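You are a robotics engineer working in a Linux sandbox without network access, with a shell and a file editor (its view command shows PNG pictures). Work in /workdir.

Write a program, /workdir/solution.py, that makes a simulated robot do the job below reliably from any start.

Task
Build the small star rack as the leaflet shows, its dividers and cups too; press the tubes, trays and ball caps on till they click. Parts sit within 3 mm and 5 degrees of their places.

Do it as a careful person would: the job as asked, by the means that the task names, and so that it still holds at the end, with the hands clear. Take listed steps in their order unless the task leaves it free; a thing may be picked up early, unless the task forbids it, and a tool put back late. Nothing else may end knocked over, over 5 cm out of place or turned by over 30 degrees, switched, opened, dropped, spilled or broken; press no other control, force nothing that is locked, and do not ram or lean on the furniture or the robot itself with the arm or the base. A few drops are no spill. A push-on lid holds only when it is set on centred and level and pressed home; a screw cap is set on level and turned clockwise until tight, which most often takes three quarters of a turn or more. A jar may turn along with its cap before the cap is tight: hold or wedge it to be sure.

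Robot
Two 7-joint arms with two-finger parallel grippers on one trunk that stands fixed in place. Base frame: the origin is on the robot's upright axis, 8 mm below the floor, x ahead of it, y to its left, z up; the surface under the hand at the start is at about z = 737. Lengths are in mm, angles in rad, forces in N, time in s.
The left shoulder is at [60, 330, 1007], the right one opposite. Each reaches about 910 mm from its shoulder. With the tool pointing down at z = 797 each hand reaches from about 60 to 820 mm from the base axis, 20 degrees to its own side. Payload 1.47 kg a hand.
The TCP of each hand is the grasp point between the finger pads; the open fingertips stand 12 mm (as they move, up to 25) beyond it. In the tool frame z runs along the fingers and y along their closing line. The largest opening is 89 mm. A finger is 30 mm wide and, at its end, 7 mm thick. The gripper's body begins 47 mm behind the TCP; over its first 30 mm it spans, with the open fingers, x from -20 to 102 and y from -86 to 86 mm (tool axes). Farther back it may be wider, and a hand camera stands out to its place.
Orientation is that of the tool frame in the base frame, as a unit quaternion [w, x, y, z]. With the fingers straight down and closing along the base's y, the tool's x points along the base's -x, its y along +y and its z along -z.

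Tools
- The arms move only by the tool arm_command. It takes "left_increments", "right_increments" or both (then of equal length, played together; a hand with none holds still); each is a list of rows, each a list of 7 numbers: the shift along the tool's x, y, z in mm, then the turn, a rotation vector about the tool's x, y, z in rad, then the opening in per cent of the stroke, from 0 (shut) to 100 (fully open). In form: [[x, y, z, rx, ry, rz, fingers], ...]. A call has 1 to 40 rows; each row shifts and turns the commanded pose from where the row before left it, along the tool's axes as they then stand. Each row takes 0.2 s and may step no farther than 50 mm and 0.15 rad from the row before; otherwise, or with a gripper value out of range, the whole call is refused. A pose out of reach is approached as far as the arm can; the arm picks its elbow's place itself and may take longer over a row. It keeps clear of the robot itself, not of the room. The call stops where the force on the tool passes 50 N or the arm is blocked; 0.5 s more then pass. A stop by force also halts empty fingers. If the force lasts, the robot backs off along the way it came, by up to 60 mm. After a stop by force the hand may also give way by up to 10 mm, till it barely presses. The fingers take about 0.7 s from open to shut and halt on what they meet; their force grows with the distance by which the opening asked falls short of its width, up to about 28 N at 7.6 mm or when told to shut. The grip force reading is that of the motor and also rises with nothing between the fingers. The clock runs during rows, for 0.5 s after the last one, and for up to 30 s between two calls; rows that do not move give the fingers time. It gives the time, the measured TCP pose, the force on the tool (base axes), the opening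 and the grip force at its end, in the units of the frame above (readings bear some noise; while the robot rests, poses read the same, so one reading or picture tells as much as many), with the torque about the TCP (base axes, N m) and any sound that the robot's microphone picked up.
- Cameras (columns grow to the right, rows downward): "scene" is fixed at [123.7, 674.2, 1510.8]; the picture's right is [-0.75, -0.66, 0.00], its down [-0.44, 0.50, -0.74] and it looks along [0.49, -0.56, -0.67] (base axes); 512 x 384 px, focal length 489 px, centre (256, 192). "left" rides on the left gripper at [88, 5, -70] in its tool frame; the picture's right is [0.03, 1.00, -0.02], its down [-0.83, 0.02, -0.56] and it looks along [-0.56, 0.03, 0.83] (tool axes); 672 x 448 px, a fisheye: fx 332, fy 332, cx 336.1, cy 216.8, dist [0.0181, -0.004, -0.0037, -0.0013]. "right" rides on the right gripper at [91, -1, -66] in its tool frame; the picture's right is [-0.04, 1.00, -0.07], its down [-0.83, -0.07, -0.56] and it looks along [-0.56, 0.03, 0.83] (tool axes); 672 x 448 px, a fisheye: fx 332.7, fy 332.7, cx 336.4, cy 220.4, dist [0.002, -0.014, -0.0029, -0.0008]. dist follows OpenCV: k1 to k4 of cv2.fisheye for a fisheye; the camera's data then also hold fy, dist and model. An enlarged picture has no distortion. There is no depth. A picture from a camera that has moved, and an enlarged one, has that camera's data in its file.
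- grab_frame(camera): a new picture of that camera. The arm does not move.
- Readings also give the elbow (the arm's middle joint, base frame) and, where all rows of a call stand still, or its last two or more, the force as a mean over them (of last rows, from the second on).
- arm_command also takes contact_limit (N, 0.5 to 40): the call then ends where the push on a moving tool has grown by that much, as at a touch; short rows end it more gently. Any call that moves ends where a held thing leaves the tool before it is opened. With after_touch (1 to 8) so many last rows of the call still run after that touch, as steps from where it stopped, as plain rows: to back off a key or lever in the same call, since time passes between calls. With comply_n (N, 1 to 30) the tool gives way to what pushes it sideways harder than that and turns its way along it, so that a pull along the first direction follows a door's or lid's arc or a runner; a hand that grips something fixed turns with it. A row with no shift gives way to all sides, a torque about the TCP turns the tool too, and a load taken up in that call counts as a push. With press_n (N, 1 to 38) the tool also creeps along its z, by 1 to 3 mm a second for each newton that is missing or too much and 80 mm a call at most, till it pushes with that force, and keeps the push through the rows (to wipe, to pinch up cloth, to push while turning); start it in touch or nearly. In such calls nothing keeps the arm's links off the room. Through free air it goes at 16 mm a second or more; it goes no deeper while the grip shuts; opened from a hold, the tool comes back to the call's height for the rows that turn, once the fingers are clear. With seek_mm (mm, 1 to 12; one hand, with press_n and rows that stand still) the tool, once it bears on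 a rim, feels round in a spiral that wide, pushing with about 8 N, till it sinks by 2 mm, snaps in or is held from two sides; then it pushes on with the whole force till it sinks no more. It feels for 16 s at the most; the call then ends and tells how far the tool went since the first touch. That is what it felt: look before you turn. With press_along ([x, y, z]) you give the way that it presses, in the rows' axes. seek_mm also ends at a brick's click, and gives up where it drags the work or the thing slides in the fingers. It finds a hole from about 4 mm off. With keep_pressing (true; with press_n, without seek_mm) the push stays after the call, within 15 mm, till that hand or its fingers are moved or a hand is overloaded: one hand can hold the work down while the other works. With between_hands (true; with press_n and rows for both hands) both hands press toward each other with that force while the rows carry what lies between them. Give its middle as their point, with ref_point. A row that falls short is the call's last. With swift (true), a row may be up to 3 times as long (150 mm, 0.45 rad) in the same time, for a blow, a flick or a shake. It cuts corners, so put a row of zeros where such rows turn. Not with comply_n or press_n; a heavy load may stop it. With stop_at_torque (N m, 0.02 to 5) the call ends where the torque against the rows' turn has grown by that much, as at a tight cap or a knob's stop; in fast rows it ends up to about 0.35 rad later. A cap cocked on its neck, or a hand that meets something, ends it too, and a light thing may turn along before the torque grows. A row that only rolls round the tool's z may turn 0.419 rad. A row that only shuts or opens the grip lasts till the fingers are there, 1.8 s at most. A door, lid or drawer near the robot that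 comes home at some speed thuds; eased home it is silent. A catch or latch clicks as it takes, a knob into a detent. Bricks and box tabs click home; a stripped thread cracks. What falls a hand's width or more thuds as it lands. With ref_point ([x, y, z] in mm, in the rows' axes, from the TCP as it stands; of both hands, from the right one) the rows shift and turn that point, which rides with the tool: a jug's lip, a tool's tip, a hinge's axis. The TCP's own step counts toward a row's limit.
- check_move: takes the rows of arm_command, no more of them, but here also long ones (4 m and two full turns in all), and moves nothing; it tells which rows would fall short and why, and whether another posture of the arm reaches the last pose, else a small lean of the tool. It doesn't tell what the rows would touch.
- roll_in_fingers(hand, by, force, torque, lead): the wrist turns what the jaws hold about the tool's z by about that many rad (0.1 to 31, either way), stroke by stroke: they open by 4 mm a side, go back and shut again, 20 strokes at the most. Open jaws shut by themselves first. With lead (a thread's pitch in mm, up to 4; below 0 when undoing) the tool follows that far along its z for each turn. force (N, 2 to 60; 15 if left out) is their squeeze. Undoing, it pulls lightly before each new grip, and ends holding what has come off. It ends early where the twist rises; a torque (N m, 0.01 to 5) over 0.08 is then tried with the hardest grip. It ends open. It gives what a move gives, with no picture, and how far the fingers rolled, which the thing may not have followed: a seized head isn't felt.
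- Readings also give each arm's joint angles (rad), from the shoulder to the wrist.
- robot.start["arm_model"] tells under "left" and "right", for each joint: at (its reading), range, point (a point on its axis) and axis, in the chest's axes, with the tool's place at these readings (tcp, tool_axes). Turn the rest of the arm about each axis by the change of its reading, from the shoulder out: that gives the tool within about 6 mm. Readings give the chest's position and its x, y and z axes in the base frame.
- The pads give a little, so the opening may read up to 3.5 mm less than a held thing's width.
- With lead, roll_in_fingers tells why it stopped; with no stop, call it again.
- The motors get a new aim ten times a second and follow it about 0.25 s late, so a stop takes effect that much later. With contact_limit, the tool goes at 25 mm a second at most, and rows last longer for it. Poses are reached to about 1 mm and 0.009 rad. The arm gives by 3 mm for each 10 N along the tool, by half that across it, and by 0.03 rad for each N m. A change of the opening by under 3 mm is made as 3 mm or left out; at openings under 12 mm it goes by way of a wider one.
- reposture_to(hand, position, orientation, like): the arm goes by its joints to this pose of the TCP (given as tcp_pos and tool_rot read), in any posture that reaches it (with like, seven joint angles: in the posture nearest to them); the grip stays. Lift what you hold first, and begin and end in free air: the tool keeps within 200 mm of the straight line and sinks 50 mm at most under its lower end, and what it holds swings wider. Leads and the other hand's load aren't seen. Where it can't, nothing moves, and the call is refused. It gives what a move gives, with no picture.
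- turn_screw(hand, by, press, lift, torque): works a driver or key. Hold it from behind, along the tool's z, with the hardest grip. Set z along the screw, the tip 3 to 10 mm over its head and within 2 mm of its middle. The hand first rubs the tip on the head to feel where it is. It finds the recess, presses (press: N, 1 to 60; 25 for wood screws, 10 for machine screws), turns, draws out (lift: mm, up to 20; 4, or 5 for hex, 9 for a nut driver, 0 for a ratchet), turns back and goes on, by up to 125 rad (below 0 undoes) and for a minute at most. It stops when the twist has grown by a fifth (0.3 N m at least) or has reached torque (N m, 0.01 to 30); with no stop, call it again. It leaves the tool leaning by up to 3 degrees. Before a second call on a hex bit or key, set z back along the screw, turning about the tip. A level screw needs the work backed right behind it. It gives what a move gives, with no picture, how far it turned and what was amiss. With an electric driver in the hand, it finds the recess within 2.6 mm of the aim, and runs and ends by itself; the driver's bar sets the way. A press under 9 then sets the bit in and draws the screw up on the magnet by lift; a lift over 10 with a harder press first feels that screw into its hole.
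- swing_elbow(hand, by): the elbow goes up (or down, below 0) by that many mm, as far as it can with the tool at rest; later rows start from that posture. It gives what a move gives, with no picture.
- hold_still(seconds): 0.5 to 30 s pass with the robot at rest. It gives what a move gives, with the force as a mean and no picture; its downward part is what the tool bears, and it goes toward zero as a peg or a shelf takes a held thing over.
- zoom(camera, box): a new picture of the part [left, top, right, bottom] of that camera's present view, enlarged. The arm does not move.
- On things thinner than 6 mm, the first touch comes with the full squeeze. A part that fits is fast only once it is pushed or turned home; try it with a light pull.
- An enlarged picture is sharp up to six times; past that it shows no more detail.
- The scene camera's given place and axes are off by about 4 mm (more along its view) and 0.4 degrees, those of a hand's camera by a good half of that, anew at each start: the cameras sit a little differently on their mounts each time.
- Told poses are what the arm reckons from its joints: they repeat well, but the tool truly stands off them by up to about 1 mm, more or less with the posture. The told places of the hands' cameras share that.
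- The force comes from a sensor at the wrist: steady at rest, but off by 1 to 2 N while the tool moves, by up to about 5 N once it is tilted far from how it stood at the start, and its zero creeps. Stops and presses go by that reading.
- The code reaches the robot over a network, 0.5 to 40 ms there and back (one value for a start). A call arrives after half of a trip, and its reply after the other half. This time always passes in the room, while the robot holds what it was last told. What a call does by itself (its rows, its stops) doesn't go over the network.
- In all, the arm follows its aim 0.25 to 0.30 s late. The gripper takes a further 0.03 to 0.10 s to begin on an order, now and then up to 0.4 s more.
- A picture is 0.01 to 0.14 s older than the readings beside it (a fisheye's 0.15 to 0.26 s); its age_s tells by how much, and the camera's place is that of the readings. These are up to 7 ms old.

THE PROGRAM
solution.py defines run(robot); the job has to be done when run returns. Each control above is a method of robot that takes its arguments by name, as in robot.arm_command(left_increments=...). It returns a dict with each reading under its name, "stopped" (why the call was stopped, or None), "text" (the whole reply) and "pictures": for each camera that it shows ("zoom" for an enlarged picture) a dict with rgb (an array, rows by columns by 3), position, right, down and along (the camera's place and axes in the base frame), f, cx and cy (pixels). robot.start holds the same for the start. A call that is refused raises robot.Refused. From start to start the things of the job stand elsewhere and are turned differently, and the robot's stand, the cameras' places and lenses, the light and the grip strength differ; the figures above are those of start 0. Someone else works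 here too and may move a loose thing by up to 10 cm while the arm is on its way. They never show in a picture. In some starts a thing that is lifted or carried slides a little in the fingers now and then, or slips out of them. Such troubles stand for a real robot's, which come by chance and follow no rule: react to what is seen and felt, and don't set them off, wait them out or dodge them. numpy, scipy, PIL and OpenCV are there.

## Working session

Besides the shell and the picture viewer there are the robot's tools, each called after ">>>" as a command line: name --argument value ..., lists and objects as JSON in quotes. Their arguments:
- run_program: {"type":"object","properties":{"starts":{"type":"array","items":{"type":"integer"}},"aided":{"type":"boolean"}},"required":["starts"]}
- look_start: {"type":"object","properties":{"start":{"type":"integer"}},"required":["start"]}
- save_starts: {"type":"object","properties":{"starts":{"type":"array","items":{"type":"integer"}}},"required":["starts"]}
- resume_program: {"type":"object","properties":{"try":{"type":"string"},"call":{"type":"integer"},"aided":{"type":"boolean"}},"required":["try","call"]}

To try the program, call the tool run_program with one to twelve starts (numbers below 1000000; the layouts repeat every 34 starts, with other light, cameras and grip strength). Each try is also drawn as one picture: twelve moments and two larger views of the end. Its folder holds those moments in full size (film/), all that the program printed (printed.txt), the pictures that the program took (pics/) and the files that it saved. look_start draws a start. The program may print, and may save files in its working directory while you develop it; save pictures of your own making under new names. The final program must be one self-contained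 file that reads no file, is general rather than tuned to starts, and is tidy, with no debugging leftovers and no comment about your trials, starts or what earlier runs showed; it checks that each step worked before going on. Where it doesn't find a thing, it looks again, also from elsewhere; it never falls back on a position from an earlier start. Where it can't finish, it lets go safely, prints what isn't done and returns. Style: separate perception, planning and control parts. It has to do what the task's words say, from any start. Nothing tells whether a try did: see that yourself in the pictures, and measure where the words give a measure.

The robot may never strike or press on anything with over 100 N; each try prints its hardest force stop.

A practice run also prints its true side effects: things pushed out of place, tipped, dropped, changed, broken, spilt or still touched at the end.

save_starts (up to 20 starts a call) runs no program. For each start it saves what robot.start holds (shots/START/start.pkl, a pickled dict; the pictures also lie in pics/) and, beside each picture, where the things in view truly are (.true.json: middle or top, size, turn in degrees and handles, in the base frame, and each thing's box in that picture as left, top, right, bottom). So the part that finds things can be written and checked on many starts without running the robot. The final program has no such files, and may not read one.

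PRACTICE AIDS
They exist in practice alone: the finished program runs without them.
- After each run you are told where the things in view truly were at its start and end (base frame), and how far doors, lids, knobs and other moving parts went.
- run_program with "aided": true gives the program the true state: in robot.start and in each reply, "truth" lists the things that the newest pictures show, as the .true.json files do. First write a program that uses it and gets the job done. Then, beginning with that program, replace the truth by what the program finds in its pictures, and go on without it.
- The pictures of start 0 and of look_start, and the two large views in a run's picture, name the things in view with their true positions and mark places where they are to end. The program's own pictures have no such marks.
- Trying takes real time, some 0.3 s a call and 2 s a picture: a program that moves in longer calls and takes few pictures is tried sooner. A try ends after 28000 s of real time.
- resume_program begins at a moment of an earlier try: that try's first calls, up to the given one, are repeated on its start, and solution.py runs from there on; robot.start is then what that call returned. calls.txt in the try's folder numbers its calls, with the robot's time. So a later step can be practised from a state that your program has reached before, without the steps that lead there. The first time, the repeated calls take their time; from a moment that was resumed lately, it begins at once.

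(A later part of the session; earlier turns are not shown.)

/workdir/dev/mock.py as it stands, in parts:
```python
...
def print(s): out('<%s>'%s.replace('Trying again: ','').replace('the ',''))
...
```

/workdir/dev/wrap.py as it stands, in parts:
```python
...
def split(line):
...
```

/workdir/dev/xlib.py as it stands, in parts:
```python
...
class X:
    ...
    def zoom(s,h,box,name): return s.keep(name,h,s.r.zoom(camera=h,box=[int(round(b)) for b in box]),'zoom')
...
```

```bash
cd /workdir && ls runs/043_start55/film; python - <<'E'
import cv2,numpy as np
for s in (30,55,57):
    im=cv2.imread(f'runs/043_start{s}/film.png'); print(s,im.shape)
ims=[cv2.resize(cv2.imread(f'runs/043_start{s}/pics/000_scene.png'),None,fx=1.5,fy=1.5,interpolation=cv2.INTER_CUBIC) for s in (30,55)]
cv2.imwrite('tmp/c.png',np.hstack(ims))
E
```

```text
00_0s.png
01_39s.png
02_119s.png
03_169s.png
04_234s.png
05_365s.png
06_505s.png
07_773s.png
08_912s.png
09_1068s.png
10_1315s.png
11_1503s.png
30 (1000, 1280, 3)
55 (1000, 1280, 3)
57 (1000, 1280, 3)
```

View /workdir/runs/043_start55/film.png

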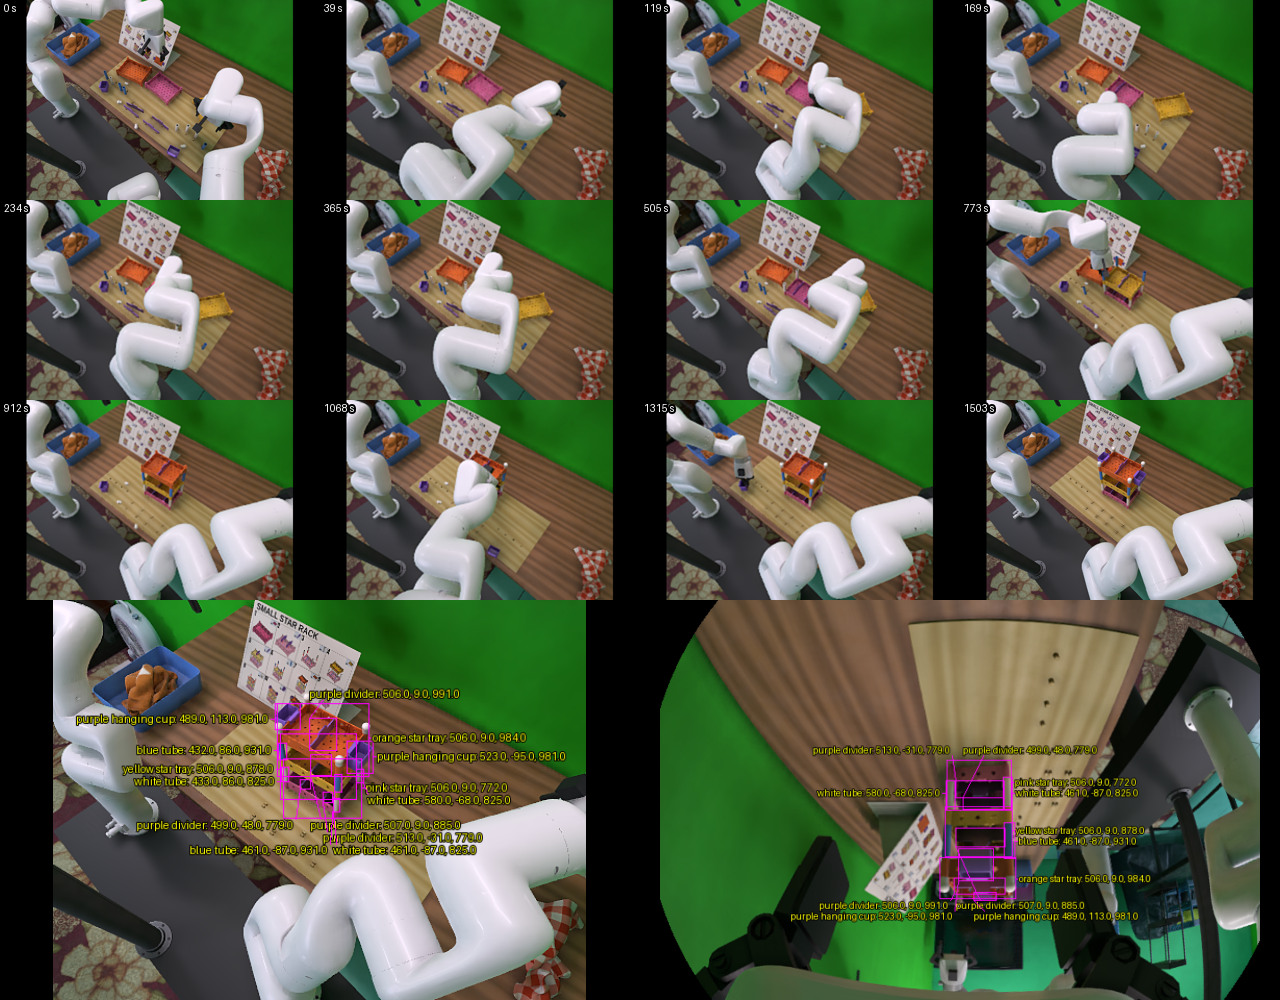

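View /workdir/runs/043_start57/film.png

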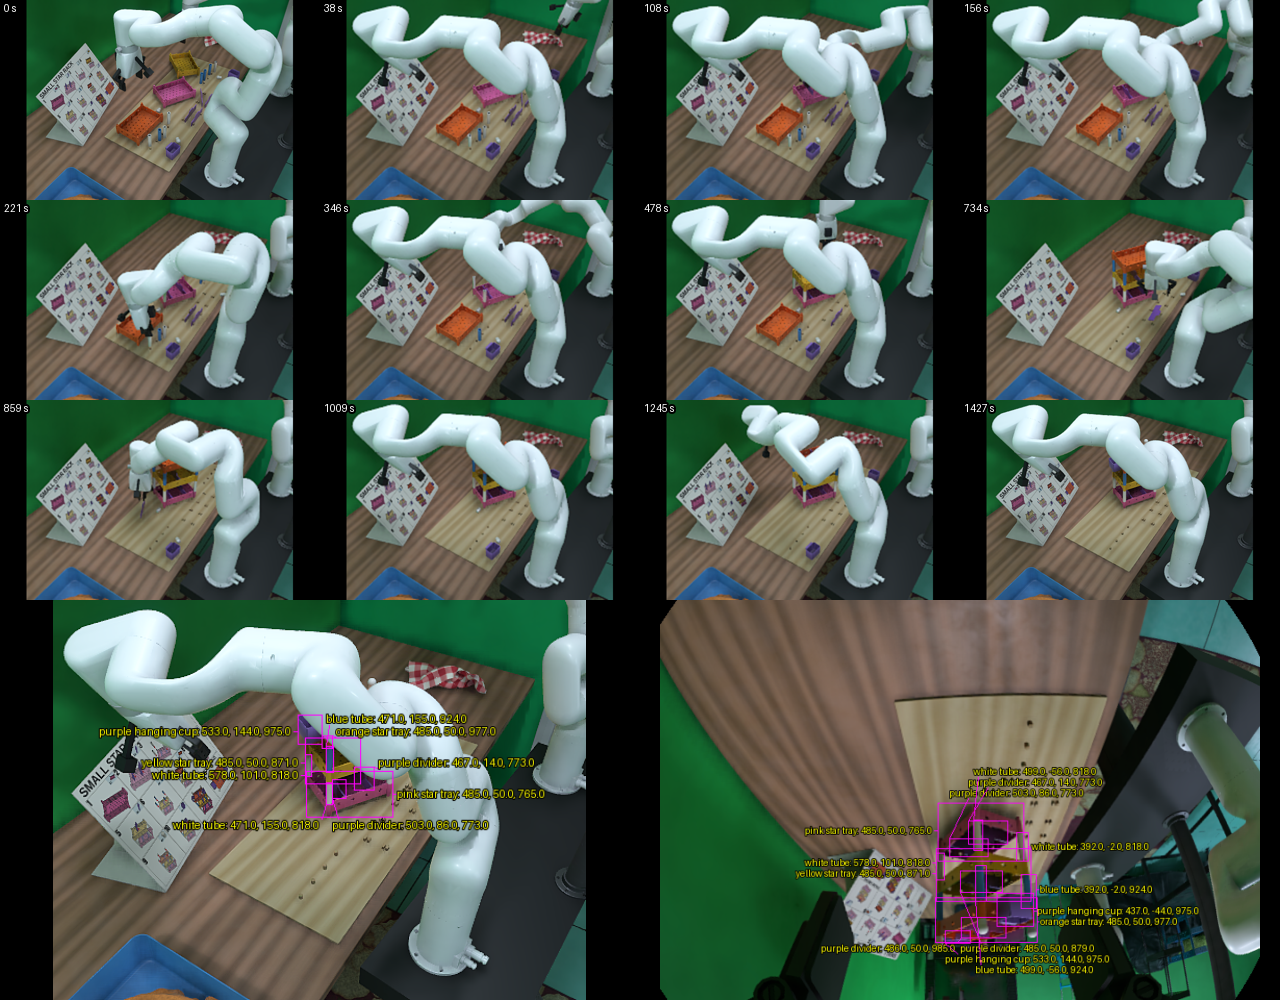

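View /workdir/tmp/c.png

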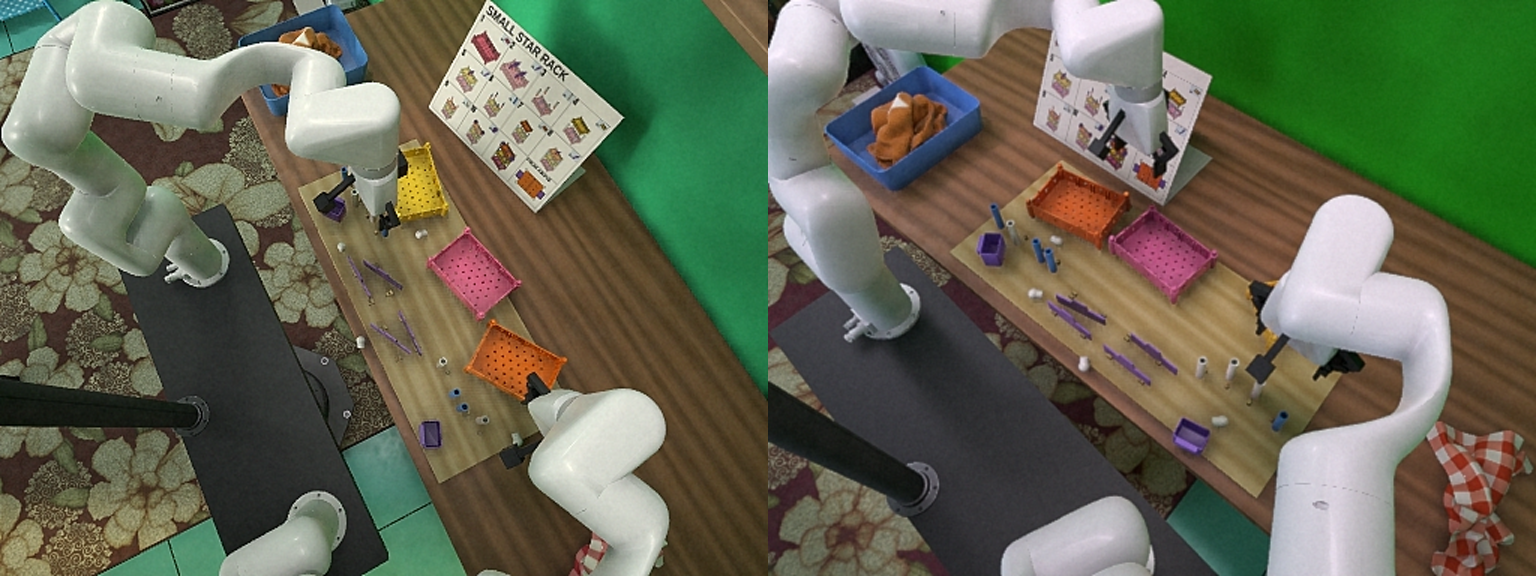

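```bash
cd /workdir && python - <<'E'
import cv2,numpy as np,glob
rows=[]
for s in (55,57):
    fs=sorted(glob.glob(f'runs/043_start{s}/pics/*.png'),key=lambda f:int(f.split('/')[-1].split('_')[0]))
    print(s,[f.split('/')[-1] for f in fs[-8:]])
    ims=[]
    for f in fs[-8:]:
        im=cv2.resize(cv2.imread(f),(380,300),interpolation=cv2.INTER_AREA); cv2.putText(im,f'{s} '+f.split('/')[-1],(5,20),0,.6,(255,255,255),2); ims.append(im)
    rows+= [np.hstack(ims[:4]),np.hstack(ims[4:])]
cv2.imwrite('tmp/c.png',np.vstack(rows))
E
cmp solution.py runs/043_start30/solution.py && cmp solution.py runs/042_start20/solution.py && echo "tested file = present file"; wc -l solution.py; grep -nE "open\(|imwrite|imread|pickle|np\.load|np\.save|truth" solution.py | head
```

```text
55 ['1056_right.png', '1057_zoom.png', '1063_right.png', '1066_right.png', '1069_right.png', '1078_right.png', '1089_right.png', '1090_zoom.png']
57 ['1004_left.png', '1007_left.png', '1011_left.png', '1012_zoom.png', '1018_left.png', '1021_left.png', '1028_left.png', '1029_zoom.png']
tested file = present file
3016 solution.py
```

View /workdir/tmp/c.png

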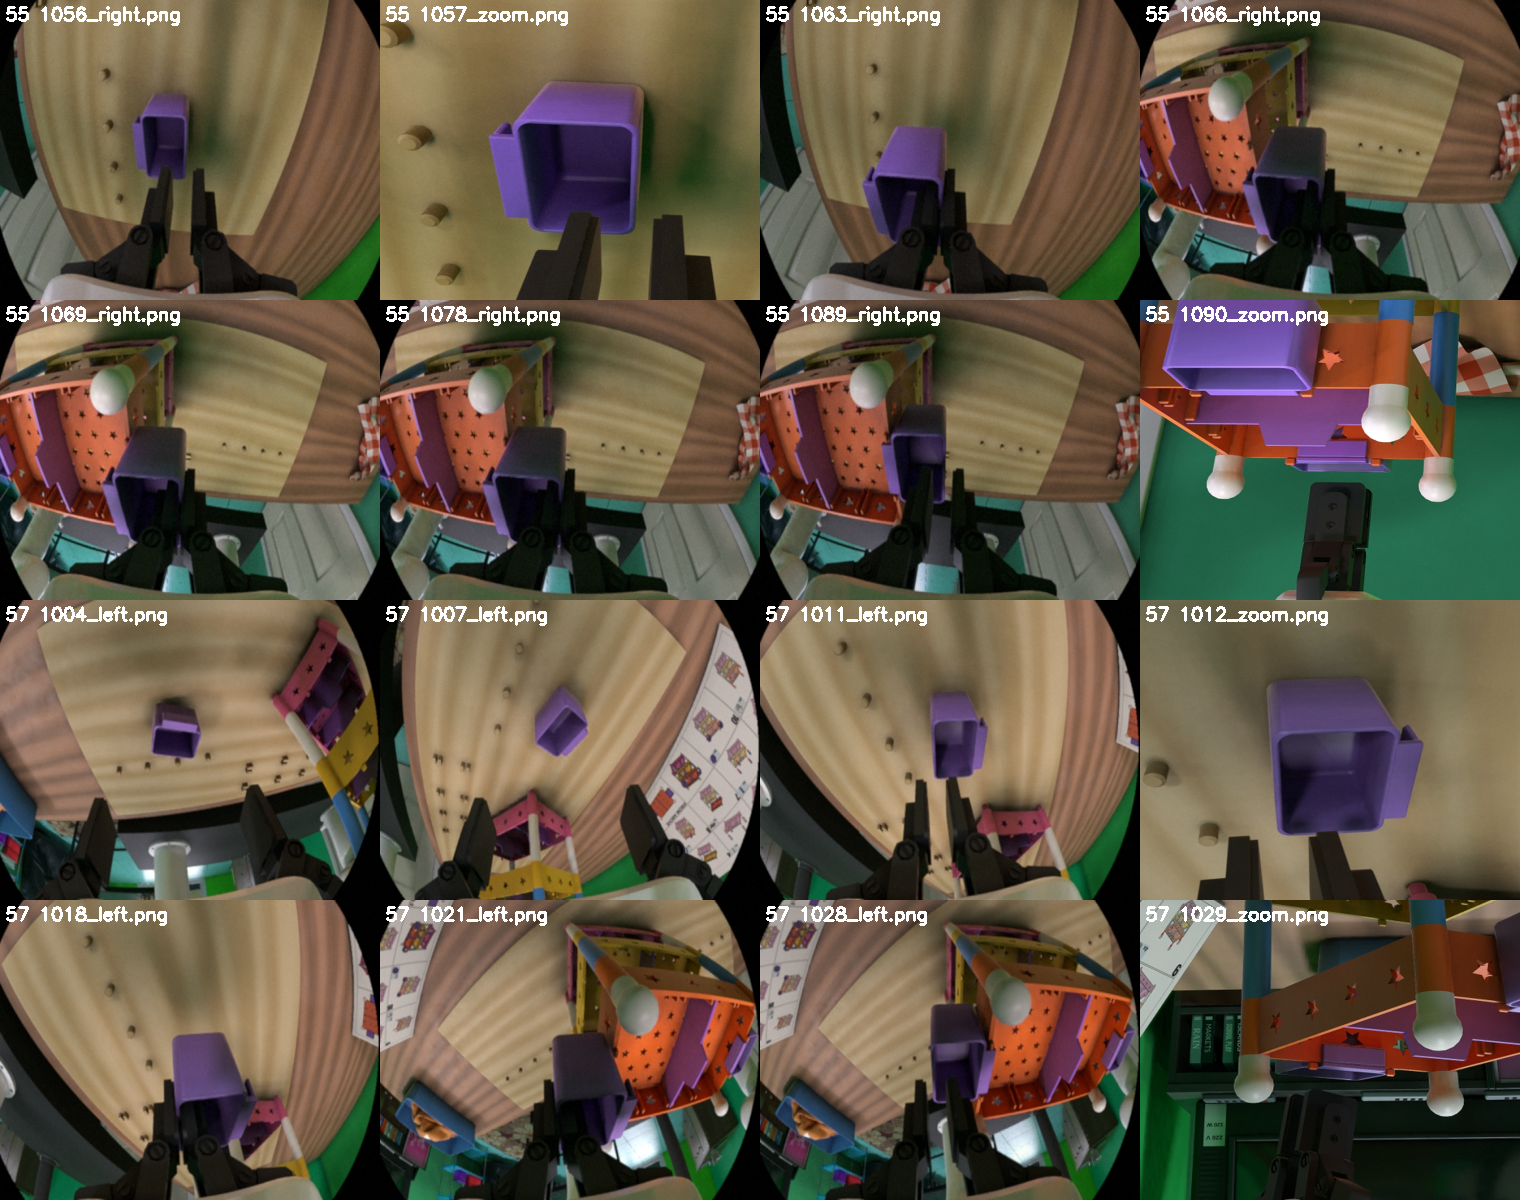

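```bash
cd /workdir && python - <<'E'
import cv2,numpy as np,glob
a=cv2.imread(sorted(glob.glob('runs/043_start55/film/*.png'))[-1]); print(a.shape)
h,w=a.shape[:2]; a=a[int(h*.2):int(h*.56),int(w*.38):int(w*.65)]
a=cv2.resize(a,(500,500),interpolation=cv2.INTER_CUBIC)
fs=sorted(glob.glob('runs/043_start57/pics/*zoom.png'),key=lambda f:int(f.split('/')[-1].split('_')[0]))
b=cv2.resize(cv2.imread('runs/043_start57/pics/1028_left.png')[100:400,372:672],(500,500),interpolation=cv2.INTER_CUBIC)
c=cv2.resize(cv2.imread('runs/043_start57/film.png')[800:970,905:1075],(500,500),interpolation=cv2.INTER_CUBIC)
cv2.imwrite('tmp/c.png',np.hstack([a,b,c]))
E
```

```text
(400, 640, 3)
```

View /workdir/tmp/c.png

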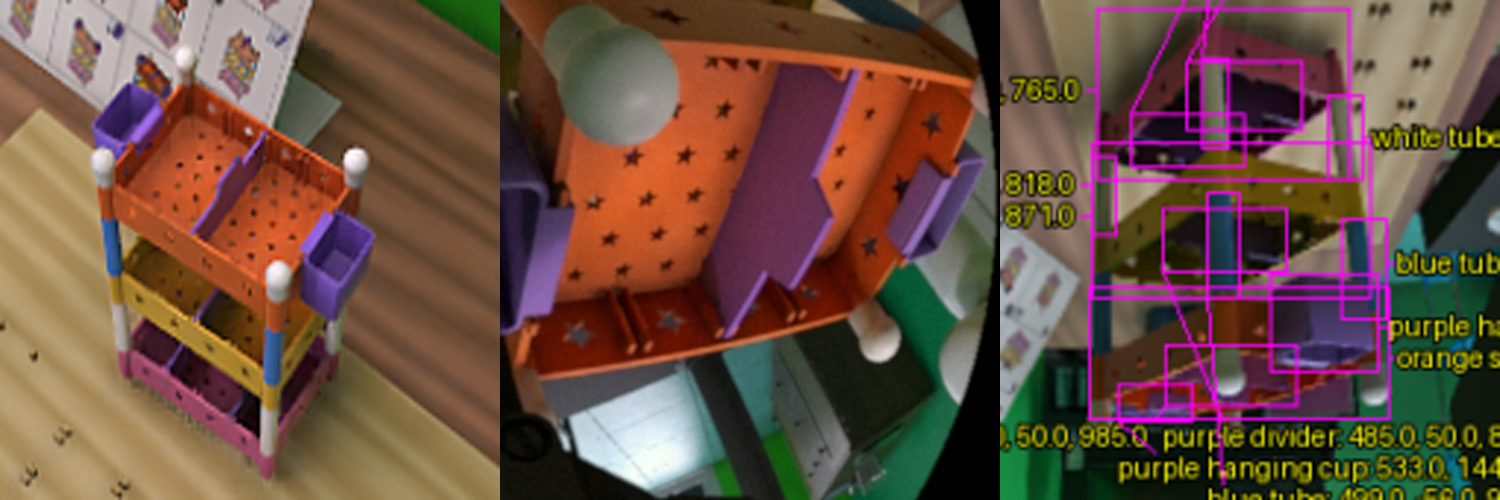

